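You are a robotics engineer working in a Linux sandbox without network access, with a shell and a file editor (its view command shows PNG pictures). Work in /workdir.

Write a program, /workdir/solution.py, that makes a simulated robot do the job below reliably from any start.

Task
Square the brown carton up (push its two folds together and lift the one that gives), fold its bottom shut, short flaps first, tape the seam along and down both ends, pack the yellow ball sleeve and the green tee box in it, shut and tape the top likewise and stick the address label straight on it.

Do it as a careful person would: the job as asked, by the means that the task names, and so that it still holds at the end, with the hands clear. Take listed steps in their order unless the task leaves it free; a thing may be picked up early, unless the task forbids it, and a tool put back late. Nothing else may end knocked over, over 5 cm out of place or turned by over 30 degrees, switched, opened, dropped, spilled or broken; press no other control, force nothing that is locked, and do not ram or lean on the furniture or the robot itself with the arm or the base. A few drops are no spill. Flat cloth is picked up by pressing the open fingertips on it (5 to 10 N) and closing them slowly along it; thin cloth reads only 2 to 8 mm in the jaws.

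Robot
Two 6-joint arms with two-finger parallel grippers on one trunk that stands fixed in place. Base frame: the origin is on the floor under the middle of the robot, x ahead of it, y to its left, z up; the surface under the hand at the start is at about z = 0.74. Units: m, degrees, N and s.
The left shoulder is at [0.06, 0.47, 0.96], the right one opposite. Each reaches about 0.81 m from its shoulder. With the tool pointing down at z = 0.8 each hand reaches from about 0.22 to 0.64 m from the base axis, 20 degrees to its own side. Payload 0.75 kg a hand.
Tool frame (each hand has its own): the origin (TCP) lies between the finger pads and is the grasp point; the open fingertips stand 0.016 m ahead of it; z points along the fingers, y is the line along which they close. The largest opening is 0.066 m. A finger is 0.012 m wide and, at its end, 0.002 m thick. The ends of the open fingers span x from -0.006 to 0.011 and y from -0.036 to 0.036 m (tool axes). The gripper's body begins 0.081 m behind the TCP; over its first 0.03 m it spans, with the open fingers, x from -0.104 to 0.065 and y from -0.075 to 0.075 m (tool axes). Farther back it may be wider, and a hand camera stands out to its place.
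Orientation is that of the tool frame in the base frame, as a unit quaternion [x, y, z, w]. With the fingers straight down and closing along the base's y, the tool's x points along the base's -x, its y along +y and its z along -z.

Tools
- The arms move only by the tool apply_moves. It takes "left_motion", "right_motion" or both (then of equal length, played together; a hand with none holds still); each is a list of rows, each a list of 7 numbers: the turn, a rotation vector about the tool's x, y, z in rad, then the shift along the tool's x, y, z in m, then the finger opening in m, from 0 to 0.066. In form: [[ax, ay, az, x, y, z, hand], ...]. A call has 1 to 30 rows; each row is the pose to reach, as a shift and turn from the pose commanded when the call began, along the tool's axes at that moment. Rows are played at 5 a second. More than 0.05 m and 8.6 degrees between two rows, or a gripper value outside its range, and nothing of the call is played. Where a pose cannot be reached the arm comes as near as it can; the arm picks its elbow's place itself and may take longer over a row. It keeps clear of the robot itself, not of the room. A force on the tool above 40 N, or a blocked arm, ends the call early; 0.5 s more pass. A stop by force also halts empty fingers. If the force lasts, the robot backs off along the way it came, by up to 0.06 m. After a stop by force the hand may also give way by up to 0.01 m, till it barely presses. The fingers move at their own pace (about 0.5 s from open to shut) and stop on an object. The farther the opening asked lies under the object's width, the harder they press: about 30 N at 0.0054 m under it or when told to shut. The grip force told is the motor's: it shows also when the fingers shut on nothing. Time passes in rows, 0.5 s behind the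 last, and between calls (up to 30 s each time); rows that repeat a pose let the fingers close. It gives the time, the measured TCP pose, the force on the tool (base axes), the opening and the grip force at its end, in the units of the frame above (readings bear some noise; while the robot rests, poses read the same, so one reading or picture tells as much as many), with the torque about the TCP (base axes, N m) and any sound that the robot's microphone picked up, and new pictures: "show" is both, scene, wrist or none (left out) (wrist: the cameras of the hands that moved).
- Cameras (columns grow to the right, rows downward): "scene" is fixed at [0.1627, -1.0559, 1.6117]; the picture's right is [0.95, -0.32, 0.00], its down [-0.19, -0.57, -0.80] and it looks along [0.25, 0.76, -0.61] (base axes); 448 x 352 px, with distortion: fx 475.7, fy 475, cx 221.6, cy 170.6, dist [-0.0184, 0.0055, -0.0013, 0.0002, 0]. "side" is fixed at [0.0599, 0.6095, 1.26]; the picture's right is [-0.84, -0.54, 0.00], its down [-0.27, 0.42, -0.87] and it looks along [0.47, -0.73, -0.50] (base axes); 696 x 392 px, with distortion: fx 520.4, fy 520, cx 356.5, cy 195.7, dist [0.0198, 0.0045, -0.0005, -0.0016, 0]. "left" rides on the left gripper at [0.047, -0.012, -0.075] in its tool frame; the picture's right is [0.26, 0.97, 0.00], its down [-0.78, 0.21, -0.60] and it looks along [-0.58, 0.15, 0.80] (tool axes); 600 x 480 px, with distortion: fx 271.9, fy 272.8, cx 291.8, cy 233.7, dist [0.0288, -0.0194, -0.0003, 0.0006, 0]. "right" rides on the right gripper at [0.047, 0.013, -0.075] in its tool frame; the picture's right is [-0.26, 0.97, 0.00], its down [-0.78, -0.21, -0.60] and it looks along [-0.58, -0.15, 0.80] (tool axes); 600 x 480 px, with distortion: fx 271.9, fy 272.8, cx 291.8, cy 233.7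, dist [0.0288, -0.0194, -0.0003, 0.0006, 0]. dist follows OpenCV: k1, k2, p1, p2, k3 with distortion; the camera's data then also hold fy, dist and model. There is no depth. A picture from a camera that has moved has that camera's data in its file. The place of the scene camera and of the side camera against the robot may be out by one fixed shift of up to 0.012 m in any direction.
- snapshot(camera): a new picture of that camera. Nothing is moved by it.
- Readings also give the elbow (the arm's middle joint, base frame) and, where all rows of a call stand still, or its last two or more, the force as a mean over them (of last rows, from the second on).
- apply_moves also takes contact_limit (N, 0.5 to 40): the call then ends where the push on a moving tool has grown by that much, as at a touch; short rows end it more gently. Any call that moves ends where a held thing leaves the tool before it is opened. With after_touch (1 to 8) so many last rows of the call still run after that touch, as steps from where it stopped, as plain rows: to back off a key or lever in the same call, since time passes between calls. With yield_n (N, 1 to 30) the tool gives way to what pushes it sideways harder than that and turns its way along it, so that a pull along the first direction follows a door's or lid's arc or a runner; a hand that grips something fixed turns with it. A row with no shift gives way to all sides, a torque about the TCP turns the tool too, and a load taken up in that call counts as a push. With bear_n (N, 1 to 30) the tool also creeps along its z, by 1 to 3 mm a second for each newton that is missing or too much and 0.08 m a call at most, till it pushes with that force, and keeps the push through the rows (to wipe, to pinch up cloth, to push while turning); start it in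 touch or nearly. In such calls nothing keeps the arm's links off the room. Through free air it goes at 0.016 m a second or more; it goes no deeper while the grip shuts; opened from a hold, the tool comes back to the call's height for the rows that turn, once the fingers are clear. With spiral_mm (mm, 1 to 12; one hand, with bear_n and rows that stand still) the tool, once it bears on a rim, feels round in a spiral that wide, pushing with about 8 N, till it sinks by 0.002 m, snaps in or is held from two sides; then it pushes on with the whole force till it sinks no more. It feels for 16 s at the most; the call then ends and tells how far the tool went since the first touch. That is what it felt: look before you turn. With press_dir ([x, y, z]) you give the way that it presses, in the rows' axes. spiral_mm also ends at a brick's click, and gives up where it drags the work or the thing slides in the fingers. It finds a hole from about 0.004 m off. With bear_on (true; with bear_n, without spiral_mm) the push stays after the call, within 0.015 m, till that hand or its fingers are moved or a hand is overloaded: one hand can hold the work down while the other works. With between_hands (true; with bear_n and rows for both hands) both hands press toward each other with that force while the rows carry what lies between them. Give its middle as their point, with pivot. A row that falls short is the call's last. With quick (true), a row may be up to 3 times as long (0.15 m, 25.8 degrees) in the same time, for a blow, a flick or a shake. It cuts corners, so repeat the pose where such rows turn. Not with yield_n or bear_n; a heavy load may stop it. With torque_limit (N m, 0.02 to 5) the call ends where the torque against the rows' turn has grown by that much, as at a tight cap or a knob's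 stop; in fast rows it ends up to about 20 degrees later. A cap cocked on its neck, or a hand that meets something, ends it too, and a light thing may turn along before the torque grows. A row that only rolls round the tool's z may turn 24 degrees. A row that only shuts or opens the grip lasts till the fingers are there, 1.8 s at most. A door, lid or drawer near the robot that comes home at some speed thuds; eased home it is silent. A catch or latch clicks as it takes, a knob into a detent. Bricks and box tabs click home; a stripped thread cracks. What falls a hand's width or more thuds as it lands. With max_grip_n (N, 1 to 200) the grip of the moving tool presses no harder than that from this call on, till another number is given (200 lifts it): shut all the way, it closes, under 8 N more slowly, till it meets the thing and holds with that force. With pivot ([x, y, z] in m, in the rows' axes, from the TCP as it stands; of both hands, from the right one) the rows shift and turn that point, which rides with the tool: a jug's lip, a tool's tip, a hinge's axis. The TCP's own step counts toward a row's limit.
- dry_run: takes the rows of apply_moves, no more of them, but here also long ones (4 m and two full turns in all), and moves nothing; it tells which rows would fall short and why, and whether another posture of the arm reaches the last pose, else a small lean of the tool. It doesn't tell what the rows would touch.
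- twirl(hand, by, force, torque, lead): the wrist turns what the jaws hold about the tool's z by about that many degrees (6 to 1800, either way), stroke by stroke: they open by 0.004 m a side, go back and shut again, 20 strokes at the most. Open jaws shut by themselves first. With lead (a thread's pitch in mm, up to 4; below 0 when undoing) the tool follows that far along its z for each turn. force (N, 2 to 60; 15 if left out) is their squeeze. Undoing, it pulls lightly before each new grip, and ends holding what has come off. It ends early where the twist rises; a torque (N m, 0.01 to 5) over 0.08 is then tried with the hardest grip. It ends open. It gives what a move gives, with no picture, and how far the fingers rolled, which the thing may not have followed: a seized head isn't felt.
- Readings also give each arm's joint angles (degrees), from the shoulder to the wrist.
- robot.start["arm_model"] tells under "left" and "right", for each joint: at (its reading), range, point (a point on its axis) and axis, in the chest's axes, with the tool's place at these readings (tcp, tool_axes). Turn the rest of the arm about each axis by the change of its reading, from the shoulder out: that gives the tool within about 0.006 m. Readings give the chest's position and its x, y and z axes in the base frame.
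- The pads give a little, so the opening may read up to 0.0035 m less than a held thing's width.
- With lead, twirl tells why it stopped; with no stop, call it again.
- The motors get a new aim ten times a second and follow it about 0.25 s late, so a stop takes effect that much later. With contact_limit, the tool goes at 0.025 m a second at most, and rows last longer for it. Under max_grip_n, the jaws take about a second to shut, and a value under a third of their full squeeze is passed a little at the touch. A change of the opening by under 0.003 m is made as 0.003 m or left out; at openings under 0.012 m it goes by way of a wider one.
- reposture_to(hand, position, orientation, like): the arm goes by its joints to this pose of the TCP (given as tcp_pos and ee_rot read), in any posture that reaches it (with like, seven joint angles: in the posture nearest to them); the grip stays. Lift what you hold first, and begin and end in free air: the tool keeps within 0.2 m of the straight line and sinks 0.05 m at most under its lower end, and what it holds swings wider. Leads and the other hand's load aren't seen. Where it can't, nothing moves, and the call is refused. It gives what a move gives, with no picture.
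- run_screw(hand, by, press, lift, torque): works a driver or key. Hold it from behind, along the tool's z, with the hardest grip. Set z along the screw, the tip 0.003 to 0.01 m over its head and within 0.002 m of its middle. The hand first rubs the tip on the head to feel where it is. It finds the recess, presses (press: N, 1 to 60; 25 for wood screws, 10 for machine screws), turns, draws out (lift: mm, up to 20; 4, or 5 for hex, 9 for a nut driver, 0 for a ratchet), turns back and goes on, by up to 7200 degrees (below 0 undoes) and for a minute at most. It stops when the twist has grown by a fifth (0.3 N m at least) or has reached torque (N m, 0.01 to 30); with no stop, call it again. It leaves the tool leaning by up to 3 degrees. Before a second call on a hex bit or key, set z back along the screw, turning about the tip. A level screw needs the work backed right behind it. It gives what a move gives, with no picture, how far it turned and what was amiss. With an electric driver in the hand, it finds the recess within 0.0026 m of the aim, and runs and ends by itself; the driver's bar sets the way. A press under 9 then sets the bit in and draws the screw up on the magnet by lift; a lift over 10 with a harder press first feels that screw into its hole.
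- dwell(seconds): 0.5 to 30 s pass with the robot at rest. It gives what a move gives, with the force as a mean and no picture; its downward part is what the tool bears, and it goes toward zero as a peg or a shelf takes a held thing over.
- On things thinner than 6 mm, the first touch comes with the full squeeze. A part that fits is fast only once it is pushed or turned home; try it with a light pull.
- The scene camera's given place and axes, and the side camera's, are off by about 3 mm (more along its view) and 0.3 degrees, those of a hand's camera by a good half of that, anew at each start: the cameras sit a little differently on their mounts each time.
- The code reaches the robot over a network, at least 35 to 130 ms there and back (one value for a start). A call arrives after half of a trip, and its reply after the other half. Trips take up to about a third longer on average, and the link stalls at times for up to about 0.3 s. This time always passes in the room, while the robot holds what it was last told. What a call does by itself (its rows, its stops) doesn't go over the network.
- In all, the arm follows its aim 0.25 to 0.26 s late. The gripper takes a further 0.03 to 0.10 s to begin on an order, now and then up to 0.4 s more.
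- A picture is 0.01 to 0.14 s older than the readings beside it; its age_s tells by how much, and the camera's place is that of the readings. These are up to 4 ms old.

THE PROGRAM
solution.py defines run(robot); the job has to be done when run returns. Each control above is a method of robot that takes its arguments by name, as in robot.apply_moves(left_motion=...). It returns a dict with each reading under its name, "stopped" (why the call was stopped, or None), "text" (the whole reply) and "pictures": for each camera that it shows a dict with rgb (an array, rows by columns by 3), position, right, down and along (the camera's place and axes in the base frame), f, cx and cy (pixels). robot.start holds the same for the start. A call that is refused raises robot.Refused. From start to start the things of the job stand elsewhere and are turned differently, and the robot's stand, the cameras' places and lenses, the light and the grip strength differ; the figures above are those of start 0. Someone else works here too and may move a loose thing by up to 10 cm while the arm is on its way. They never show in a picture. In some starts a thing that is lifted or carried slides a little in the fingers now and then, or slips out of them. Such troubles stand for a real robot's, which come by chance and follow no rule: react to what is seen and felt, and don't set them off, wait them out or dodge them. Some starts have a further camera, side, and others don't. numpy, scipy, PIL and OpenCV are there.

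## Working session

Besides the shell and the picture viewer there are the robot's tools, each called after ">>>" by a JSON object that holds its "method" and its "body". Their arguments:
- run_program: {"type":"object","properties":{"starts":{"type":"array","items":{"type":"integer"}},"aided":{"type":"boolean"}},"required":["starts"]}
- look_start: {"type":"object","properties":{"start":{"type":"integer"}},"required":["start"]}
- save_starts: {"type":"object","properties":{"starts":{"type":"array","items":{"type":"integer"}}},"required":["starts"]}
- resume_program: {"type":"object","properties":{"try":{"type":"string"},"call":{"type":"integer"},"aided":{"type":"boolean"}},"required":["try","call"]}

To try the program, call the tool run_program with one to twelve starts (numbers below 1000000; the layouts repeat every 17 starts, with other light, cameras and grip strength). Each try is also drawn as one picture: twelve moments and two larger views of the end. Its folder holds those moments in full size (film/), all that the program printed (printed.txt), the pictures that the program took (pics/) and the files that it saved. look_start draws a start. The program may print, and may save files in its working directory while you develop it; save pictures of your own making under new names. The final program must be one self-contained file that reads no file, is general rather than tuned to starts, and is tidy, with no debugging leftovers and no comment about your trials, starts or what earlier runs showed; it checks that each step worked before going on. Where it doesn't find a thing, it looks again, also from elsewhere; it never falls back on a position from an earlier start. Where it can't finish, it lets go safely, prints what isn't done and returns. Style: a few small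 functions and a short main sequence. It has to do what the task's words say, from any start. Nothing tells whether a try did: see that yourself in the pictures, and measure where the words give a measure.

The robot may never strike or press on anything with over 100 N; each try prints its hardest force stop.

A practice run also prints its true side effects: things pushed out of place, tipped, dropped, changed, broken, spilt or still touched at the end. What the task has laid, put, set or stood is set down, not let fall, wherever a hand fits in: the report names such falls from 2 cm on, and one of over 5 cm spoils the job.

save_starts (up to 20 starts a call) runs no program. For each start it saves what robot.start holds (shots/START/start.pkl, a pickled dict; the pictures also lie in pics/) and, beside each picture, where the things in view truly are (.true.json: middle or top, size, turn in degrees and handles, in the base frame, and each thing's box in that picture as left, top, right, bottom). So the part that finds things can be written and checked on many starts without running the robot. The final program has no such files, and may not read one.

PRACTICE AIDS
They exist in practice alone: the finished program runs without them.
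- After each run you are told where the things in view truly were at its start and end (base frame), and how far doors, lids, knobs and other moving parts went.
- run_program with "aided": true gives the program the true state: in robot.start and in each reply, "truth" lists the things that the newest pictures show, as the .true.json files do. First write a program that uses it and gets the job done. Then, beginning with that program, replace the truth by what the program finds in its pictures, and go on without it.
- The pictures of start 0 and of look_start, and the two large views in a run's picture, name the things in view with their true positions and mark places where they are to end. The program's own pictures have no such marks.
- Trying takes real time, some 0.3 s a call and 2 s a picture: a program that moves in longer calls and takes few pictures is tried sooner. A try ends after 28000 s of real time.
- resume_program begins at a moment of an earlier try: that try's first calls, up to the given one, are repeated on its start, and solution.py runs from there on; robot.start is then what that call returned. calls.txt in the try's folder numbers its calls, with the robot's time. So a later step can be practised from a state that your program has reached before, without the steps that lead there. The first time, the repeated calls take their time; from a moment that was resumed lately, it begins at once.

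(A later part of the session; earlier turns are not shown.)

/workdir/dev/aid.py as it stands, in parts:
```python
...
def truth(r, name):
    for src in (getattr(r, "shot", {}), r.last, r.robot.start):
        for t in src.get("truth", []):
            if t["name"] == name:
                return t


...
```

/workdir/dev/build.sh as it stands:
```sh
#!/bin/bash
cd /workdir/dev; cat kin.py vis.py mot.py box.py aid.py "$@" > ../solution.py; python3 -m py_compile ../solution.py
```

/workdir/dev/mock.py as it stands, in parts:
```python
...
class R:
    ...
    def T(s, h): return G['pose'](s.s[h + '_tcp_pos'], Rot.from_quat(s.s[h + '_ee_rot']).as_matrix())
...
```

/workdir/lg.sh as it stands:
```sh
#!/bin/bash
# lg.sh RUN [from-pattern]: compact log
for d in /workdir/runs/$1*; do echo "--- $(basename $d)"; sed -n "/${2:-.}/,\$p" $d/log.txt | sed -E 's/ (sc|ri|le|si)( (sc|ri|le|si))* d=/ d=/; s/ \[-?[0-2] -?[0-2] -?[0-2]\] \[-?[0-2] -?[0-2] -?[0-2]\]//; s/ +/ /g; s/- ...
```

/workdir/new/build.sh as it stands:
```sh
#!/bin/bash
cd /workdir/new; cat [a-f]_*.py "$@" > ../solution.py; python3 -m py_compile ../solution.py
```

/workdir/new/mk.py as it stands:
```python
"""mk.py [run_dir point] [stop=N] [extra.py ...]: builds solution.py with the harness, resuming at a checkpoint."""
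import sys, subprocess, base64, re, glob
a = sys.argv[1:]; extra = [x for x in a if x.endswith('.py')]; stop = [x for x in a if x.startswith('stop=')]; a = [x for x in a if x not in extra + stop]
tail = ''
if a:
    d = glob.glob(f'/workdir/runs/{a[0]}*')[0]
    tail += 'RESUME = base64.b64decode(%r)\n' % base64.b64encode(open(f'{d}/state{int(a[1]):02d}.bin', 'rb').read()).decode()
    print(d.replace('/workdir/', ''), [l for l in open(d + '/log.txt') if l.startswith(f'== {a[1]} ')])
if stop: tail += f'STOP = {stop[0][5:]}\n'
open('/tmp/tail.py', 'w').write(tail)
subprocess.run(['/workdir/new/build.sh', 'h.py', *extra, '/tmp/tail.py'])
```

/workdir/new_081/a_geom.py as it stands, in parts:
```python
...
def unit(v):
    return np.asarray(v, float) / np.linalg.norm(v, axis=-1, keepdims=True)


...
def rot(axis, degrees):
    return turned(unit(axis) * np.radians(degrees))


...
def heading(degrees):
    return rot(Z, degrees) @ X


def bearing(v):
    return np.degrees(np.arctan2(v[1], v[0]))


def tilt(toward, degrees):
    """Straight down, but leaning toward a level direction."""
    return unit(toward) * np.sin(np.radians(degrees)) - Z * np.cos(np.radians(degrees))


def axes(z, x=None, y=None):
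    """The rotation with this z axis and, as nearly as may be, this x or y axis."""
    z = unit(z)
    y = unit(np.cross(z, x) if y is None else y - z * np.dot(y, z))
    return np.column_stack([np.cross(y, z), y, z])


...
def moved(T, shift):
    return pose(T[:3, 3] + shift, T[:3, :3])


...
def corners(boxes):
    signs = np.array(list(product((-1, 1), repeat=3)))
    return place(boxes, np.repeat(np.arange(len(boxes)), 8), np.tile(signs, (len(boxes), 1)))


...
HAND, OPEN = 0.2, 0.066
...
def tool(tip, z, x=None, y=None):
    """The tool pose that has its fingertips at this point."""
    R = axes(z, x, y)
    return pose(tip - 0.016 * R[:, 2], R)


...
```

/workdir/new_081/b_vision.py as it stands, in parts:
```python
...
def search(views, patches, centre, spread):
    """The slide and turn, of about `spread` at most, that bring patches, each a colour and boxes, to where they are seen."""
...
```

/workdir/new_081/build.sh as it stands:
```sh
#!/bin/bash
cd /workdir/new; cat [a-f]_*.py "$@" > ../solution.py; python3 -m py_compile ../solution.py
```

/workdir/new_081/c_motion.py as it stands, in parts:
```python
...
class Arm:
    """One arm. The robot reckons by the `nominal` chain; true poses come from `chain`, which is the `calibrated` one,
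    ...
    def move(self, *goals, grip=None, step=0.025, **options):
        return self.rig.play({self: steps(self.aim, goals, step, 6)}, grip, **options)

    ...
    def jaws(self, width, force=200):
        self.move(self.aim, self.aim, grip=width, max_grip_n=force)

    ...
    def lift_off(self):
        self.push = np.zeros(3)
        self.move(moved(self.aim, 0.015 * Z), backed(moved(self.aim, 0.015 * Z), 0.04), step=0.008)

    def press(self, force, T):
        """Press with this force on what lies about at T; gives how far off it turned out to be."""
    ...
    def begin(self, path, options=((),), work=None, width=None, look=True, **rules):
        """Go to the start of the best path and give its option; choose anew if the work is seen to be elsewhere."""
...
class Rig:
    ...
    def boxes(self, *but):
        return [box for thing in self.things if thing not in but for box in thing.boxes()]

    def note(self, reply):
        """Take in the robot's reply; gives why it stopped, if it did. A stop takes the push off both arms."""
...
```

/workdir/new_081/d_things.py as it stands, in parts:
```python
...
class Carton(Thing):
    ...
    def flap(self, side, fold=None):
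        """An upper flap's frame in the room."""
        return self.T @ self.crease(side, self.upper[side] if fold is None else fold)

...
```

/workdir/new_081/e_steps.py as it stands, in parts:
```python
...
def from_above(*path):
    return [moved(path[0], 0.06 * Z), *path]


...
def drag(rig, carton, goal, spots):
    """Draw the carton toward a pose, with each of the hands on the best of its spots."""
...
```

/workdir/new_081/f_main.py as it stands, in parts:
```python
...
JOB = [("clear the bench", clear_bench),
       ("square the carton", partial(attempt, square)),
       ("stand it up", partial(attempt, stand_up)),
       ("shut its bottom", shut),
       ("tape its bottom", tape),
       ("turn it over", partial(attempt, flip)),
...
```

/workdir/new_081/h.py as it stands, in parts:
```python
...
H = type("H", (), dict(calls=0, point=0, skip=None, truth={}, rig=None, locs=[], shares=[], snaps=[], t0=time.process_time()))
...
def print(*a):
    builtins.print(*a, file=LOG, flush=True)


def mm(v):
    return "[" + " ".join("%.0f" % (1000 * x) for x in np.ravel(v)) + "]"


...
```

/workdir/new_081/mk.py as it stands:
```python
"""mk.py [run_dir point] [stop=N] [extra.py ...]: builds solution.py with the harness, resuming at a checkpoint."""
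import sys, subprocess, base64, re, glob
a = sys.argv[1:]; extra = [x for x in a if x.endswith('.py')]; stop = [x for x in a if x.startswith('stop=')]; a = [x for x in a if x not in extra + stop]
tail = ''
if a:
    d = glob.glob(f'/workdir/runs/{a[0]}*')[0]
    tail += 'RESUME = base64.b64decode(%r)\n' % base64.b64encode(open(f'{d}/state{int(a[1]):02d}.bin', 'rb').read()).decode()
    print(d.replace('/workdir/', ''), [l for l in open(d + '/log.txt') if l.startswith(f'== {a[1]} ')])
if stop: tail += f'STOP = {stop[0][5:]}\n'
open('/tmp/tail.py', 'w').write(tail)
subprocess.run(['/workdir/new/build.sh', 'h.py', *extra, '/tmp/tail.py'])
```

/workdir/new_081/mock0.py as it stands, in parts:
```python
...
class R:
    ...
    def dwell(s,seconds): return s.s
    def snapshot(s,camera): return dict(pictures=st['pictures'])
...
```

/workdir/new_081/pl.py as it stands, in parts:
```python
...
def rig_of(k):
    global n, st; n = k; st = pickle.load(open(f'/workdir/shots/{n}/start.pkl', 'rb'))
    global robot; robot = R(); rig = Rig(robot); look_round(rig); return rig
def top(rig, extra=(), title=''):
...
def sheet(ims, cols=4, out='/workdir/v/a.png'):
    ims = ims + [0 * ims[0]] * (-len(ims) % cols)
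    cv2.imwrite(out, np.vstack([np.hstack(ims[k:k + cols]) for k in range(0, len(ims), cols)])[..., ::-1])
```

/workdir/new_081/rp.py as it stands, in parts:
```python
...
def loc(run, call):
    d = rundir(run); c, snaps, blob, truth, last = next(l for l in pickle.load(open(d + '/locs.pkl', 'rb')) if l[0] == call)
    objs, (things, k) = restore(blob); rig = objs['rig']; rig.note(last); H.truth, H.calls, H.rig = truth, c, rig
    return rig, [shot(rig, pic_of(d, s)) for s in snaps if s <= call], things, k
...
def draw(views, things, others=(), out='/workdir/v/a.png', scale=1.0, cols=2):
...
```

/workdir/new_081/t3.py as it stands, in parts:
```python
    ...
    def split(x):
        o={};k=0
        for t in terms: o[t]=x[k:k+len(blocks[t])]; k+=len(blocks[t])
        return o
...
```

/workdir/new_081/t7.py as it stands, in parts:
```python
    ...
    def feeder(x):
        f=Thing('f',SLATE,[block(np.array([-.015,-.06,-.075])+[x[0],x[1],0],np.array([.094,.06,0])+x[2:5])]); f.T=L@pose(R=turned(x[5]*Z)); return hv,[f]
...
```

```bash
cd /workdir; ./lg.sh 081_start23 "== . square" | grep -v " press " | head -34 | cut -c1-150;  ./lg.sh 081_start23 | head -7; ./lg.sh 081_start23 | grep places
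```

```text
--- 081_start23
== 4 square #149 t=237 cpu=73
 #156 see slide/drag 0.97 d=1 [446 -285] 68 sk 2 err [-4 -2 0] 0 w2
 r slide/drag cost 0.05 [0, 0, 0, 45] [ 24 26 100 4 53 -22]
 #165 see slide/drag 0.97 d=50 [396 -233] 62 sk 2 err [-4 -1 0] 0 w2
 #172 see slide/drag 0.94 d=1 [396 -234] 62 sk 2 err [-4 -2 0] 0 w2
 r slide/drag cost 0.01 [0, 0, 0, 45] [ 34 23 105 4 51 -12]
 #181 see slide/drag 0.95 d=25 [371 -201] 59 sk 2 err [-4 -1 0] 0 w2
 why: 0 of 6 options have postures
 l square/push_folds cost inf None False
Beginning a step anew, as the left hand has no room for its work.
 #192 see 0.93 d=1 [372 -201] 59 sk 2 err [-3 -1 0] 0 w2
 #201 see slide/drag 0.96 d=1 [372 -201] 59 sk 2 err [-3 -1 0] 0 w2
 l slide/drag cost 0.91 [0.14, 0.08, 12.0, -90.0] [ 57 51 54 3 63 -41]
 #209 see slide/drag 0.96 d=1 [371 -201] 59 sk 2 err [-4 -1 0] 0 w2
 r slide/drag cost 0.06 [0.14, 0.03, 0.0, 0.0] [ 25 7 131 4 41 24]
 #221 see slide/drag 0.94 d=64 [374 -201] 77 sk 2 err [-5 1 0] 0 w2
 #227 see slide/drag 0.93 d=1 [374 -202] 77 sk 2 err [-4 0 0] 0 w2
 l slide/drag cost 0.29 [0.14, 0.08, 12.0, -90.0] [ 62 47 63 3 58 -36]
 #234 see slide/drag 0.93 d=1 [373 -204] 77 sk 2 err [-5 -2 0] 0 w2
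 r slide/drag cost 0.02 [0.14, 0.03, 0.0, 0.0] [ 20 12 123 4 44 19]
 #246 see slide/drag 0.94 d=65 [375 -205] 78 sk 2 err [-5 -1 0] 0 w2
 #252 see slide/drag 0.94 d=0 [375 -205] 78 sk 2 err [-5 0 0] 0 w2
 l slide/drag cost 0.27 [0.14, 0.08, 12.0, -90.0] [ 62 48 62 3 59 -36]
 #259 see slide/drag 0.92 d=1 [375 -205] 78 sk 2 err [-5 -1 0] 0 w2
 r slide/drag cost 0.02 [0.14, 0.03, 0.0, 0.0] [ 20 12 122 4 44 18]
 #271 see slide/drag 0.96 d=65 [377 -206] 78 sk 2 err [-5 -1 0] 0 w2
 #277 see slide/drag 0.94 d=1 [377 -205] 78 sk 2 err [-5 -1 0] 0 w2
 l slide/drag cost 0.27 [0.14, 0.08, 12.0, -90.0] [ 62 48 61 3 59 -36]
 #284 see slide/drag 0.92 d=1 [377 -206] 78 sk 2 err [-5 -1 0] 0 w2
 r slide/drag cost 0.02 [0.14, 0.03, 0.0, 0.0] [ 19 13 122 4 44 18]
 #296 see slide/drag 0.96 d=65 [379 -207] 79 sk 2 err [-5 -2 0] 0 w2
 #302 see slide/drag 0.93 d=0 [379 -207] 79 sk 2 err [-5 -1 0] 0 w2
 l slide/drag cost 0.26 [0.14, 0.08, 12.0, -90.0] [ 62 48 61 3 59 -36]
--- 081_start23
edges 0.246 0.350 clutter ['[643 -633 743 881 -202 1018]'] [0.05, 0.92, 0.12, 0.96, 0.14, 0.92, 0.24, 0.95, 0.01, 0.99, 0.13, 0.98, 0.16, 0.96, 0.02, 0.94]
 [446 -284 746] 68 err [-4 -1 0] 0 w2
 ball sleeve [308 38 763] -45 err [-6 -1 0] 0 tilt 0
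 tee box [455 28 755] 69 err [-4 0 0] 1 tilt 0
 label feeder [558 -3 815] -9 err [-4 -2 0] 0 tilt 0
 tape gun [463 -664 769] 38 err [-3 2 0] 0 tilt 0
places [350 -40] [350 30] [360 -195] 90 [522 309] 0 [550 224] 179
```

```bash
cd /workdir/new; ../lg.sh 081_start23 "== . square" | grep " press " | sed -n 3,8p; cat > /tmp/t.py <<'E'
exec(open('/workdir/new/rp.py').read())
rig, views, things, k = loc('081_start23', 246)
draw(views, things, rig.boxes(*things), scale=0.9)
E
python3 /tmp/t.py
```

```text
 #212 press l slide/drag [0 0 -2] [-3. 7. 13.]
 #213 press r slide/drag [0 0 0] [-2. -3. 19.]
 #237 press l slide/drag [0 0 -2] [-2. 3. 12.]
 #238 press r slide/drag [0 0 0] [-4. -2. 17.]
 #262 press l slide/drag [0 0 -2] [-2. 2. 11.]
 #263 press r slide/drag [0 0 0] [-5. -1. 13.]
```

View /workdir/v/a.png

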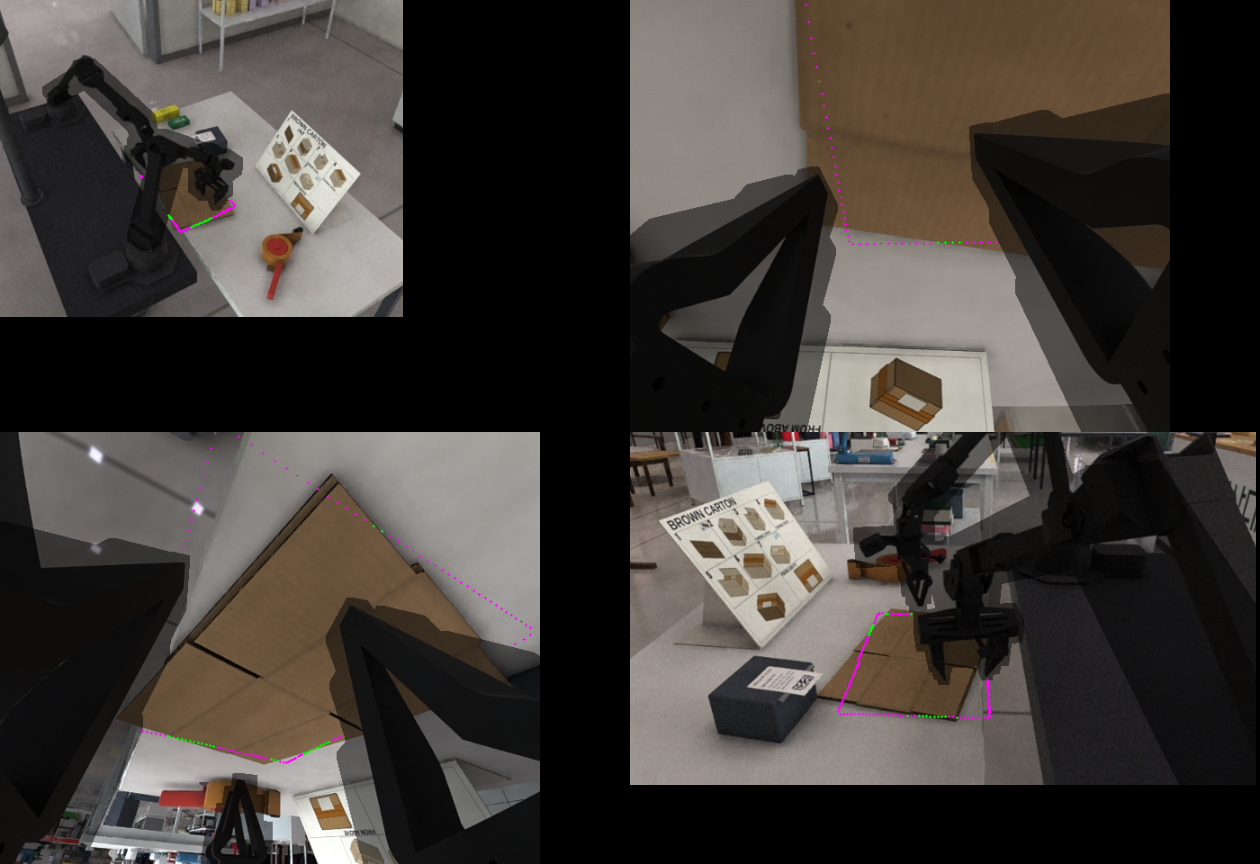

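```bash
cd /workdir/new; cat > /tmp/t.py <<'E'
exec(open('/workdir/new/pl.py').read())
ims = []
for k in range(17):
    rig = rig_of(k)
    print(k, 'edge %.3f' % rig.near_edge, 'carton', mm(rig.carton.T[:2, 3]), '%.0f' % bearing(rig.carton.T[:3, 0]), 'feeder', mm(rig.feeder.T[:2, 3]), '%.0f' % bearing(rig.feeder.T[:3, 0]), 'gun', mm(rig.gun.T[:2, 3]))
    ims.append(top(rig, title=str(k)))
sheet(ims, 4)
E
python3 /tmp/t.py; cd ..; grep -h -A1 "^edges" runs/081*/log.txt runs/079*/log.txt | grep -c carton; grep -h "^places" runs/081*/log.txt runs/079*/log.txt | cut -c1-50 | tr '\n' ';'
```

```text
0 edge 0.304 carton [480 -232] 103 feeder [529 101] -26 gun [535 -490]
1 edge 0.250 carton [439 -280] 122 feeder [555 25] 15 gun [436 -580]
2 edge 0.294 carton [436 -173] 75 feeder [518 264] 1 gun [486 -524]
3 edge 0.302 carton [539 -275] 109 feeder [614 77] -9 gun [562 -552]
4 edge 0.256 carton [426 -219] 57 feeder [596 95] 27 gun [570 -557]
5 edge 0.200 carton [479 -250] 90 feeder [486 17] 3 gun [515 -586]
6 edge 0.248 carton [447 -285] 68 feeder [559 -4] -9 gun [465 -667]
7 edge 0.248 carton [424 -176] 66 feeder [565 147] -18 gun [487 -471]
8 edge 0.254 carton [427 -245] 109 feeder [626 46] -13 gun [482 -571]
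9 edge 0.252 carton [489 -215] 137 feeder [539 66] -23 gun [471 -507]
10 edge 0.302 carton [455 -223] 100 feeder [588 138] 17 gun [629 -551]
11 edge 0.244 carton [425 -158] 73 feeder [524 151] -10 gun [497 -496]
12 edge 0.300 carton [480 -253] 90 feeder [602 79] -0 gun [524 -578]
13 edge 0.306 carton [484 -302] 90 feeder [605 30] -0 gun [527 -628]
14 edge 0.302 carton [479 -207] 70 feeder [629 78] 24 gun [550 -488]
15 edge 0.356 carton [558 -305] 113 feeder [634 61] -3 gun [568 -632]
16 edge 0.254 carton [423 -401] 119 feeder [607 -101] 8 gun [478 -675]
18
places [360 -40] [360 30] [440 -120] 110 [521 252];places [410 -40] [410 30] [440 -120] 90 [488 402] ;places [410 -40] [410 30] [440 -95] 110 [490 339] ;places [410 -40] [410 30] [440 -145] 100 [490 400];places [350 -140] [330 30] [360 -220] 100 [489 252;places [350 -40] [350 30] [360 -195] 90 [522 309] ;places [410 -40] [410 30] [400 -170] 80 [489 400] ;places [410 -40] [410 30] [440 -95] 110 [489 342] ;places [410 -40] [410 30] [440 -95] 100 [487 398] ;places [410 -40] [370 30] [380 -120] 100 [608 314];places [410 -40] [410 30] [440 -145] 100 [488 341];places [410 -40] [410 30] [440 -120] 90 [487 402] ;places [410 -70] [380 30] [380 -145] 100 [428 312];places [460 -50] [460 30] [420 -120] 90 [458 309] ;places [400 -40] [400 30] [420 -120] 100 [551 250];places [410 -40] [410 30] [400 -95] 90 [430 338] -;places [340 -130] [330 30] [320 -295] 90 [310 280];places [360 -40] [360 30] [400 -120] 100 [551 375];
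```

View /workdir/v/a.png

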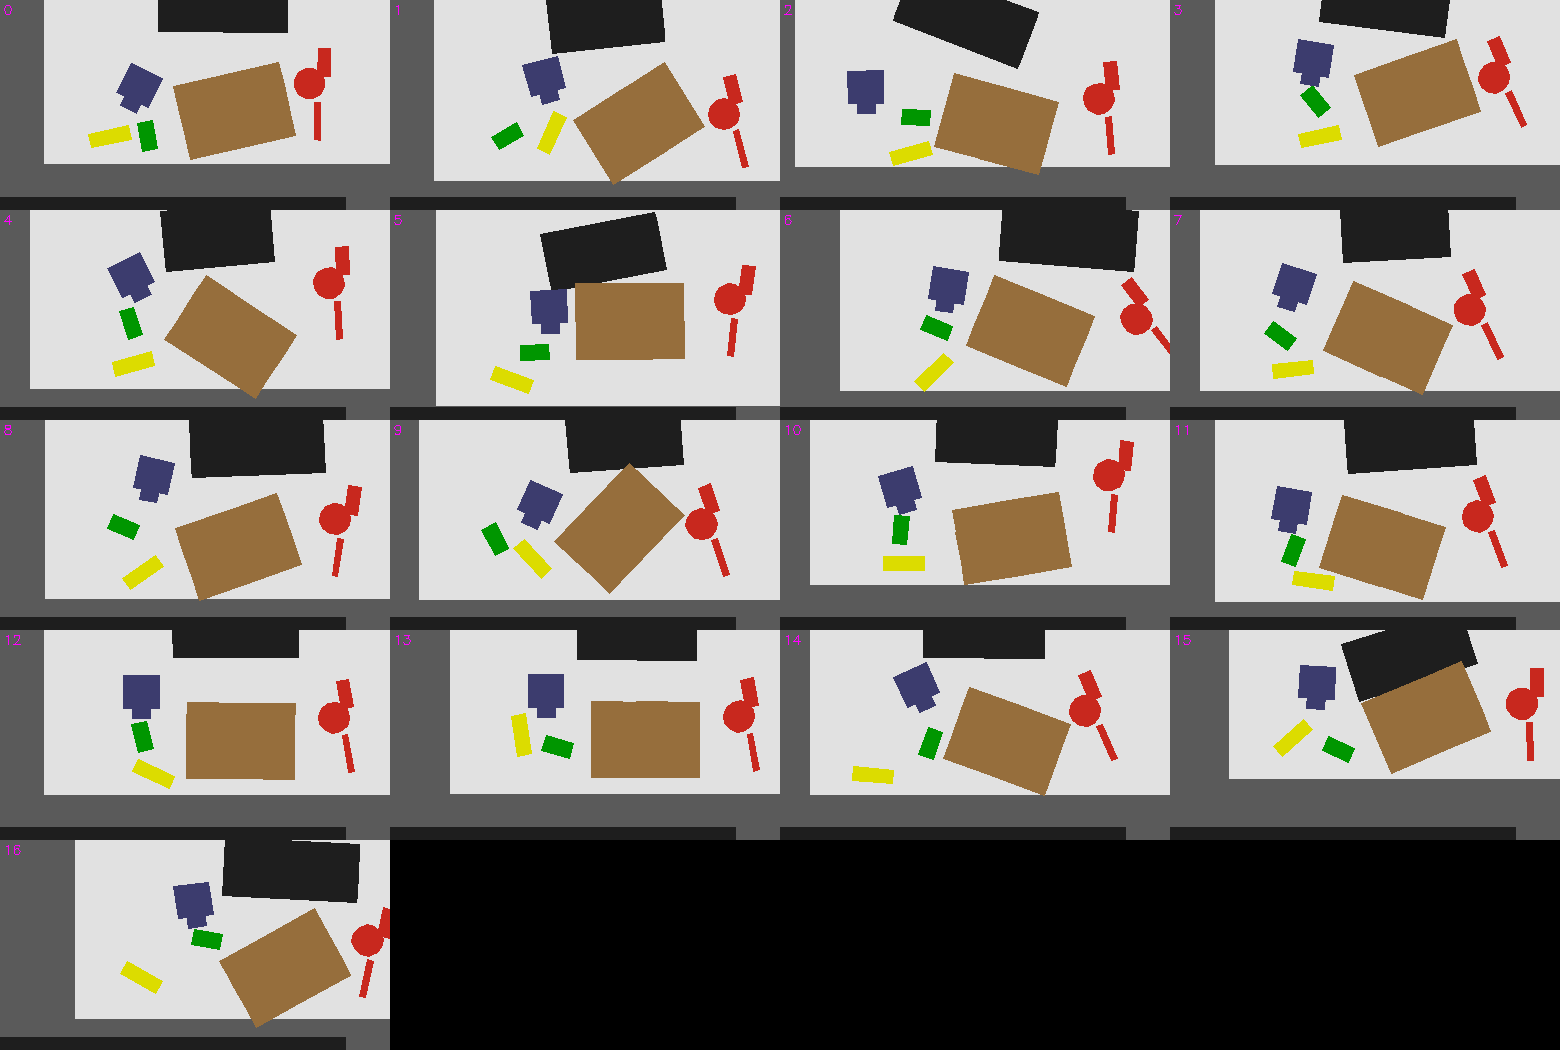

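```bash
cd /workdir; python3 - <<'E'
import re, glob
for d in sorted(glob.glob('runs/081*') + glob.glob('runs/079*') + glob.glob('runs/080*')):
    out, arms, last, pl = [], [], None, ''
    for l in open(d + '/log.txt'):
        if l.startswith('places'): pl = re.findall(r'\[.*?\] -?\d+ ', l.split('] ', 2)[2])[0]
        if 'stand_up' in l or len(out) > 5: break
        if m := re.match(r'  ([lr]) slide/drag cost \S+ \[(.*?)\]', l): arms.append(m[1] + ','.join('%g' % float(x) for x in m[2].split(',')[1:]))
        if m := re.search(r'see slide/drag.*\[(\d+ -?\d+)\] (-?\d+) sk', l):
            if pressed: out.append('%s %s>%s/%s' % (' '.join(arms), last, m[1], m[2])); arms = []
            last = m[1] + '/' + m[2] if not out else ''
        pressed = ' press ' in l and 'drag' in l
    print(d[5:], pl, ' | '.join(out))
E
```

```text
079_start0 [380 -145] 100  r0,0,45 480 -235/103>434 -189/100 | r0,0,45 >403 -163/98 | r0,0,45 >391 -157/97 | r0,0,45 >388 -149/97
079_start15 [420 -120] 90  r0,0,0 559 -306/112>502 -264/108 | r0,0,45 >478 -211/107 | r0,0,45 >438 -134/105 | l0.08,0,-180 r-0.03,0,45 >421 -125/91
079_start16 [420 -120] 100  r0,0,45 424 -403/119>420 -319/104 | r0,0,45 >421 -227/91 | r0,0,45 >426 -134/86 | l0.08,12,0 r-0.03,0,45 >423 -122/99
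079_start4 [400 -95] 90  r0,0,45 427 -218/57>414 -134/52 | r0,0,45 >419 -98/51 | r0,0,45 >421 -84/50 | r0,0,45 >420 -99/51 | l0.08,12,0 r-0.03,0,0 >403 -90/88
079_start5 [320 -295] 90  r0,0,45 479 -249/90>402 -275/88 | r0,0,45 >353 -323/85 | r0,0,45 >353 -285/88 | r0,0,45 >348 -311/88 | r0,0,45 >343 -284/90 | r0,0,45 >336 -305/91
079_start9 [400 -120] 100  r0,12,45 489 -216/136>441 -158/134 | r0,12,45 >436 -114/134 | r0,12,45 >426 -138/134 | l-0.03,12,0 r0.08,0,45 >408 -142/112 | l-0.03,12,-45 r0.08,0,45 >395 -135/104 | r0,12,45 >399 -125/104
080_start16  
081_start18 [440 -120] 110  r0,0,45 438 -281/122>447 -198/126 | r0,0,45 >441 -133/112
081_start19 [440 -120] 90  l0.08,12,-45 r-0.03,0,0 436 -174/75>442 -125/90 | r0,12,45 >445 -127/90
081_start20 [440 -95] 110  r0,12,45 538 -275/109>524 -241/108 | r0,12,45 >509 -209/107 | r0,12,45 >485 -162/106 | r0,12,45 >468 -128/105 | r0,12,45 >465 -118/105 | r0,12,45 >453 -106/104
081_start21 [440 -145] 100  r0,0,45 427 -216/57>447 -152/56 | l0.08,12,-45 r-0.03,0,0 >440 -133/97
081_start22 [360 -220] 100  r0,0,45 477 -250/90>408 -237/85 | r0,0,45 >375 -228/82 | r0,0,45 >366 -225/80
081_start23 [360 -195] 90  r0,0,45 446 -285/68>396 -233/62 | r0,0,45 >371 -201/59 | l0.08,12,-90 r-0.03,0,0 >374 -201/77 | l0.08,12,-90 r-0.03,0,0 >375 -205/78 | l0.08,12,-90 r-0.03,0,0 >377 -206/78 | l0.08,12,-90 r-0.03,0,0 >379 -207/79
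081_start24 [400 -170] 80  l0.08,12,-45 r-0.03,0,0 423 -175/66>408 -172/79
081_start25 [440 -95] 110  r0,0,45 427 -245/109>443 -148/108 | r0,0,45 >447 -102/106
081_start27 [440 -95] 100  r0,0,45 454 -222/99>452 -129/98 | r0,0,45 >452 -101/96
081_start28 [380 -120] 100  l0.08,12,-135 r-0.03,0,0 425 -159/73>391 -124/99
081_start29 [440 -145] 100  r0,0,45 480 -249/90>458 -170/90 | r0,0,45 >449 -154/91 | l0.08,12,0 r-0.03,0,45 >445 -146/99
081_start31 [440 -120] 90  r0,0,45 478 -206/70>455 -134/66 | r0,0,45 >451 -126/65 | l0.08,12,0 l0.08,12,-45 r-0.03,0,0 >446 -121/88
```

```bash
cd /workdir/new; grep "== 4" ../runs/081_start20/log.txt; cat > /tmp/x.py <<'E'

def square(rig, carton):
    arm = rig.right
    def true():
        rig.note(rig.robot.dwell(seconds=0.5)); rig.robot.snapshot(camera="scene")
        t = H.truth["brown carton"]; return np.array(t["centre"]), t["yaw"]
    def spot(lean, k, side=0):
        R = rot(heading(45), side) @ axes(tilt(heading(45), lean), x=-k * heading(45))
        return tool(np.r_[carton.T[:2, 3], corners(carton.boxes())[:, 2].max()], R[:, 2], x=R[:, 0])
    sign = 1
    for k, lean, force, width, way in [(1, 0, 7, OPEN, 135), (1, 12, 7, OPEN, 135), (1, -12, 7, OPEN, 135), (1, 0, 3, OPEN, 135), (1, 12, 3, OPEN, 135), (1, 0, 14, OPEN, 135),
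                                       (1, 0, 7, OPEN, 45), (1, 12, 7, OPEN, 45), (1, -12, 7, OPEN, 45), (1, 0, 7, 0, 135), (1, 12, 7, 0, 135), (1, 6, 7, OPEN, 135), (1, 22, 7, OPEN, 135), (1, 35, 7, OPEN, 135)]:
        out = []
        for sign in (1, -1):
            by = 0.06 * sign * heading(way) * (1 if way == 135 else -1)
            try:
                arm.begin(lambda: from_above(spot(lean, k), moved(spot(lean, k), by)), work=carton, width=width, look=False)
            except Failed as e:
                out.append("no room"); break
            c0, y0 = true()
            off = Arm.press(arm, -force * Z, spot(lean, k)); t0 = arm.tcp
            arm.move(moved(spot(lean, k), off + by), step=0.01); t1 = arm.tcp; f = np.round(rig.last["right_wrist_force"])
            arm.lift_off(); c1, y1 = true(); carton.T = moved(carton.T, (c1 - c0) * [1, 1, 0])
            out.append("tool %.0f carton %.0f side %.0f yaw %.0f F %s" % (1000 * (t1 - t0)[:3, 3] @ unit(by), 1000 * (c1 - c0) @ unit(by), 1000 * (c1 - c0) @ np.cross(Z, unit(by)), y1 - y0, f))
        print("X", lean, force, width, way, *out, sep=" | ")
    raise KeyboardInterrupt
JOB[1] = ("square", partial(attempt, square))
E
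python3 mk.py 081_start23 4 /tmp/x.py
```

```text
== 4 square carton #167 t=247 cpu=81
runs/081_start23 ['== 4 square carton #149 t=237 cpu=73\n']
```

>>> {"method": "resume_program", "body": {"try": "runs/081_start23", "call": 149, "aided": true}}

```text
start 23: the program ran to its end; ended at 261 s after 21 calls; force stops 0; side effects: none; picture: runs/084_start23/film.png
truly, at the start (base frame, m): brown carton middle [0.478, -0.213, 0.742], turned -112.0 degrees; yellow ball sleeve middle [0.314, 0.039, 0.763], turned -45.0 degrees; brown carton inside top [0.437, -0.196, 0.818], turned -112.0 degrees; green tee box middle [0.459, 0.028, 0.755], turned 68.0 degrees; address label middle [0.562, -0.001, 0.815], turned -99.0 degrees; brown carton back bottom flap middle [0.339, -0.318, 0.751], turned to 0.0 degrees (shut 90.0, open 0.0); brown carton right bottom flap middle [0.332, -0.348, 0.744], turned to -0.0 degrees (shut 90.0, open 0.0); brown carton back wall middle [0.422, -0.352, 0.751], turned to 178.0 degrees (shut 90.0, open 0.0); brown carton front bottom flap middle [0.395, -0.179, 0.742], turned to 0.0 degrees (shut 90.0, open 0.0); brown carton left bottom flap middle [0.41, -0.153, 0.748], turned to 0.0 degrees (shut 90.0, open 0.0); brown carton left wall middle [0.489, -0.185, 0.748], turned to 2.0 degrees (shut 90.0, open 0.0); brown carton back top flap middle [0.504, -0.385, 0.751], turned to 0.0 degrees (shut 90.0, open 0.0); brown carton front top flap middle [0.56, -0.246, 0.742], turned to 0.0 degrees (shut 90.0, open 0.0); brown carton left top flap middle [0.568, -0.217, 0.748], turned to 0.0 degrees (shut 90.0, open 0.0); label feeder middle [0.597, -0.007, 0.777], turned -99.0 degrees
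truly, at the end (base frame, m): brown carton middle [0.485, -0.208, 0.742], turned -113.0 degrees; yellow ball sleeve middle [0.524, 0.311, 0.763], turned 0.0 degrees; brown carton inside top [0.444, -0.191, 0.818], turned -113.0 degrees; green tee box middle [0.554, 0.224, 0.755], turned 179.0 degrees; address label middle [0.562, -0.001, 0.815], turned -99.0 degrees; brown carton back wall middle [0.426, -0.346, 0.751], turned to 178.0 degrees (shut 90.0, open 0.0); brown carton back top flap middle [0.508, -0.381, 0.751], turned to 0.0 degrees (shut 90.0, open 0.0); brown carton front top flap middle [0.567, -0.243, 0.742], turned to 0.0 degrees (shut 90.0, open 0.0); brown carton left wall middle [0.497, -0.181, 0.748], turned to 2.0 degrees (shut 90.0, open 0.0); brown carton back bottom flap middle [0.344, -0.311, 0.751], turned to 0.0 degrees (shut 90.0, open 0.0); brown carton left top flap middle [0.575, -0.214, 0.748], turned to 0.0 degrees (shut 90.0, open 0.0); brown carton front bottom flap middle [0.404, -0.173, 0.742], turned to 0.0 degrees (shut 90.0, open 0.0); brown carton right bottom flap middle [0.336, -0.34, 0.744], turned to -0.0 degrees (shut 90.0, open 0.0); brown carton left bottom flap middle [0.419, -0.147, 0.748], turned to 0.0 degrees (shut 90.0, open 0.0); label feeder middle [0.597, -0.007, 0.777], turned -99.0 degrees; leaflet middle [0.782, -0.433, 0.873], turned -95.0 degrees
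truly, parts that move: brown carton back bottom flap turns from 90 (shut) to 0 (open) degrees: 0 at the start, 0 to 0 on the way, 0 at the end; brown carton right bottom flap turns from 90 (shut) to 0 (open) degrees: -0 at the start, -0 to -0 on the way, -0 at the end; brown carton back wall turns from 90 (shut) to 0 (open) degrees: 178 at the start, 178 to 178 on the way, 178 at the end; brown carton front bottom flap turns from 90 (shut) to 0 (open) degrees: 0 at the start, 0 to 0 on the way, 0 at the end; brown carton left bottom flap turns from 90 (shut) to 0 (open) degrees: 0 at the start, 0 to 0 on the way, 0 at the end; brown carton left wall turns from 90 (shut) to 0 (open) degrees: 2 at the start, 2 to 2 on the way, 2 at the end; brown carton back top flap turns from 90 (shut) to 0 (open) degrees: 0 at the start, 0 to 0 on the way, 0 at the end; brown carton front top flap turns from 90 (shut) to 0 (open) degrees: 0 at the start, 0 to 0 on the way, 0 at the end
```

```bash
cd /workdir && grep -E "^X|FAILED|Error" -A0 runs/084*/log.txt | cut -c1-170
```

```text
FAILED #166                                                                                                      ~~~~~~~~^^^^^^^^^^^^^^^^^^^^^^^^^^^^^^
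--
TypeError: print() got an unexpected keyword argument 'sep'
```

```bash
cd /workdir/new; sed -i 's/print("X", lean, force, width, way, \*out, sep=" | ")/print("X", lean, force, width, way, " | ".join(out))/' /tmp/x.py; python3 mk.py 081_start23 4 /tmp/x.py
```

```text
runs/081_start23 ['== 4 square carton #149 t=237 cpu=73\n']
```

>>> {"method": "resume_program", "body": {"try": "runs/081_start23", "call": 149, "aided": true}}

```text
start 23: the program ran to its end; ended at 565 s after 245 calls; force stops 0; side effects: none; picture: runs/085_start23/film.png
truly, at the start (base frame, m): brown carton middle [0.478, -0.213, 0.742], turned -112.0 degrees; yellow ball sleeve middle [0.314, 0.039, 0.763], turned -45.0 degrees; brown carton inside top [0.437, -0.196, 0.818], turned -112.0 degrees; green tee box middle [0.459, 0.028, 0.755], turned 68.0 degrees; address label middle [0.562, -0.001, 0.815], turned -99.0 degrees; brown carton back bottom flap middle [0.339, -0.318, 0.751], turned to 0.0 degrees (shut 90.0, open 0.0); brown carton right bottom flap middle [0.332, -0.348, 0.744], turned to -0.0 degrees (shut 90.0, open 0.0); brown carton back wall middle [0.422, -0.352, 0.751], turned to 178.0 degrees (shut 90.0, open 0.0); brown carton front bottom flap middle [0.395, -0.179, 0.742], turned to 0.0 degrees (shut 90.0, open 0.0); brown carton left bottom flap middle [0.41, -0.153, 0.748], turned to 0.0 degrees (shut 90.0, open 0.0); brown carton left wall middle [0.489, -0.185, 0.748], turned to 2.0 degrees (shut 90.0, open 0.0); brown carton back top flap middle [0.504, -0.385, 0.751], turned to 0.0 degrees (shut 90.0, open 0.0); brown carton front top flap middle [0.56, -0.246, 0.742], turned to 0.0 degrees (shut 90.0, open 0.0); brown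 carton left top flap middle [0.568, -0.217, 0.748], turned to 0.0 degrees (shut 90.0, open 0.0); label feeder middle [0.597, -0.007, 0.777], turned -99.0 degrees
truly, at the end (base frame, m): brown carton middle [0.595, -0.216, 0.742], turned -115.0 degrees; yellow ball sleeve middle [0.524, 0.311, 0.763], turned 0.0 degrees; brown carton inside top [0.555, -0.197, 0.818], turned -115.0 degrees; green tee box middle [0.554, 0.224, 0.755], turned 179.0 degrees; address label middle [0.562, -0.001, 0.815], turned -99.0 degrees; brown carton back wall middle [0.531, -0.352, 0.751], turned to 178.0 degrees (shut 90.0, open 0.0); brown carton back top flap middle [0.611, -0.39, 0.751], turned to 0.1 degrees (shut 90.0, open 0.0); brown carton back bottom flap middle [0.451, -0.313, 0.751], turned to 0.0 degrees (shut 90.0, open 0.0); brown carton right bottom flap middle [0.441, -0.342, 0.744], turned to -0.0 degrees (shut 90.0, open 0.0); brown carton front top flap middle [0.675, -0.255, 0.742], turned to 0.2 degrees (shut 90.0, open 0.0); brown carton left wall middle [0.608, -0.189, 0.748], turned to 2.0 degrees (shut 90.0, open 0.0); brown carton front bottom flap middle [0.515, -0.178, 0.742], turned to 0.0 degrees (shut 90.0, open 0.0); brown carton left top flap middle [0.685, -0.226, 0.748], turned to 0.0 degrees (shut 90.0, open 0.0); brown carton left bottom flap middle [0.532, -0.153, 0.748], turned to 0.2 degrees (shut 90.0, open 0.0); leaflet middle [0.796, -0.439, 0.873], turned -99.0 degrees; label feeder middle [0.597, -0.007, 0.777], turned -99.0 degrees
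truly, parts that move: brown carton back bottom flap turns from 90 (shut) to 0 (open) degrees: 0 at the start, 0 to 0 on the way, 0 at the end; brown carton right bottom flap turns from 90 (shut) to 0 (open) degrees: -0 at the start, -0 to -0 on the way, -0 at the end; brown carton back wall turns from 90 (shut) to 0 (open) degrees: 178 at the start, 178 to 178 on the way, 178 at the end; brown carton front bottom flap turns from 90 (shut) to 0 (open) degrees: 0 at the start, 0 to 0 on the way, 0 at the end; brown carton left bottom flap turns from 90 (shut) to 0 (open) degrees: 0 at the start, 0 to 0.3 on the way, 0.2 at the end; brown carton left wall turns from 90 (shut) to 0 (open) degrees: 2 at the start, 2 to 2 on the way, 2 at the end; brown carton back top flap turns from 90 (shut) to 0 (open) degrees: 0 at the start, 0 to 0.1 on the way, 0.1 at the end; brown carton front top flap turns from 90 (shut) to 0 (open) degrees: 0 at the start, 0 to 0.2 on the way, 0.2 at the end
```

```bash
cd /workdir && grep -E "^X|FAILED|Error" -A0 runs/085*/log.txt | cut -c1-170
```

```text
X 0 7 0.066 135 tool 51 carton 40 side -3 yaw -4 F [ 5. -0.  4.] | tool 50 carton 42 side 6 yaw 2 F [-5.  1.  8.]
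--
X 12 7 0.066 135 tool 50 carton 38 side -1 yaw -4 F [ 3. -1.  4.] | tool 52 carton 42 side 3 yaw 3 F [-3.  0.  5.]
--
X -12 7 0.066 135 tool 53 carton 43 side -2 yaw -3 F [6. 1. 2.] | tool 48 carton 40 side 6 yaw 2 F [-5.  1.  9.]
--
X 0 3 0.066 135 tool 54 carton 35 side -1 yaw -4 F [6. 2. 1.] | tool 56 carton 40 side 2 yaw 1 F [-1.  1.  2.]
--
X 12 3 0.066 135 tool 56 carton 39 side -1 yaw -5 F [ 4.  0. -1.] | tool 56 carton 47 side 4 yaw 1 F [-5. -1.  4.]
--
X 0 14 0.066 135 tool 46 carton 47 side -2 yaw 0 F [ 6. -1.  7.] | tool 45 carton 55 side 7 yaw 0 F [-7.  2. 15.]
--
X 0 7 0.066 45 tool 52 carton 49 side -0 yaw -1 F [5. 2. 3.] | tool 59 carton 59 side -4 yaw 1 F [-8. -6. 13.]
--
X 12 7 0.066 45 tool 56 carton 50 side 1 yaw -2 F [5. 2. 1.] | tool 60 carton 59 side 1 yaw 3 F [-8. -3. 11.]
--
X -12 7 0.066 45 tool 57 carton 52 side -1 yaw 0 F [5. 4. 1.] | tool 59 carton 57 side -2 yaw 1 F [-7. -4.  9.]
--
X 0 7 0 135 tool 47 carton 53 side 5 yaw 7 F [ 5. -1.  3.] | tool 51 carton 57 side 9 yaw -5 F [-7.  0.  8.]
--
X 12 7 0 135 tool 42 carton 41 side 4 yaw 3 F [ 6. -3.  5.] | tool 55 carton 58 side 7 yaw -3 F [-5.  1.  6.]
--
X 6 7 0.066 135 tool 46 carton 25 side 4 yaw -6 F [ 2.  0. -0.] | tool 48 carton 37 side 6 yaw 6 F [-6.  2.  9.]
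--
X 22 7 0.066 135 tool 47 carton 34 side 1 yaw -3 F [ 5. -2.  3.] | tool 49 carton 41 side 7 yaw 5 F [-6.  2. 10.]
--
X 35 7 0.066 135 tool 46 carton 25 side 4 yaw -5 F [ 4. -3.  3.] | tool 44 carton 39 side 8 yaw 7 F [-7.  1.  9.]
```

```bash
cd /workdir/new; for s in 18 24; do ../lg.sh 081_start$s "== .. stick" | grep -E "drag|==" | grep -v press | cut -c1-120; done; cat sub.py
```

```text
== 29 stick the label on #1071 t=1405 cpu=187
== 30 slide #1072 t=1406 cpu=187
 #1081 see slide/drag 0.96 d=2 [360 -38] 89 sk 89 err [-2 1 2] 0 w90 b - - - 90 t 90 90 90 90
 l slide/drag cost 0.09 [0, 0, 12, -45] [60 42 53 -2 72 15]
 #1090 see slide/drag 0.93 d=12 [358 54] 91 sk 90 err [-2 4 2] 0 w90 t 90 90 90 90
 #1097 see slide/drag 0.96 d=1 [358 54] 91 sk 90 err [-2 3 2] 0 w90 t 90 90 90 90
 l slide/drag cost 0.01 [0, 0, 12, -45] [55 24 83 -1 59 10]
 #1106 see slide/drag 0.96 d=13 [359 145] 93 sk 89 err [-2 3 2] 0 w90 t 90 90 90 90
 #1113 see slide/drag 0.96 d=2 [0 -3 0] [1 2 0] [358 145] 93 sk 90 err [-2 3 2] 0 w90 t 90 90 90 90
 l slide/drag cost 0.01 [0, 0, 12, -45] [ 47 12 103 1 53 2]
 #1123 see slide/drag 0.96 d=10 [359 171] 93 sk 89 err [-3 3 2] 0 w90 t 90 90 90 90
== 31 peel label feeder #1125 t=1462 cpu=194
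== 32 slide #1139 t=1482 cpu=194
 #1148 see slide/drag 0.94 d=0 [0 -3 0] [1 3 0] [359 171] 93 sk 90 err [-3 4 2] 0 w90 t 90 90 90 90
 l slide/drag cost 0.06 [0, 0, 12, -45] [ 45 9 106 2 52 -1]
 #1158 see slide/drag 0.95 d=13 [0 3 0] [1 -2 -1] [367 72] 96 sk 90 err [-3 1 2] 1 w90 t 90 90 90 90
 #1165 see slide/drag 0.93 d=1 [367 72] 95 sk 90 err [-3 0 2] 0 w90 t 90 90 90 90
 l slide/drag cost 0.01 [0, 0, 12, -45] [53 23 85 0 59 8]
 #1174 see slide/drag 0.95 d=15 [370 -22] 97 sk 90 err [-3 1 2] 0 w90 b - 90 - 90 t 90 90 90 90
 #1181 see slide/drag 0.95 d=1 [370 -22] 97 sk 90 err [-2 1 2] 0 w90 b - 90 - 90 t 90 90 90 90
 l slide/drag cost 0.01 [0, 0, 12, -45] [59 40 56 -1 71 13]
 #1190 see slide/drag 0.95 d=14 [372 -35] 98 sk 90 err [-3 1 2] 0 w90 b - - - 90 t 90 90 90 90
== 33 lay #1192 t=1540 cpu=201
== 29 stick the label on #1077 t=1311 cpu=176
== 30 slide #1078 t=1312 cpu=177
== 31 peel label feeder #1080 t=1314 cpu=177
== 32 slide #1094 t=1333 cpu=177
== 33 lay #1096 t=1335 cpu=177
"""sub(file, old, new) for quick edits."""
def sub(f, old, new):
    s = open(f).read()
    assert s.count(old) == 1, (s.count(old), old)
    open(f, 'w').write(s.replace(old, new))
def cut(f, start, end, new):
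    s = open(f).read()
    assert s.count(start) == 1, (s.count(start), start)
    a = s.index(start); b = s.index(end, a)
    open(f, 'w').write(s[:a] + new + s[b:])
```

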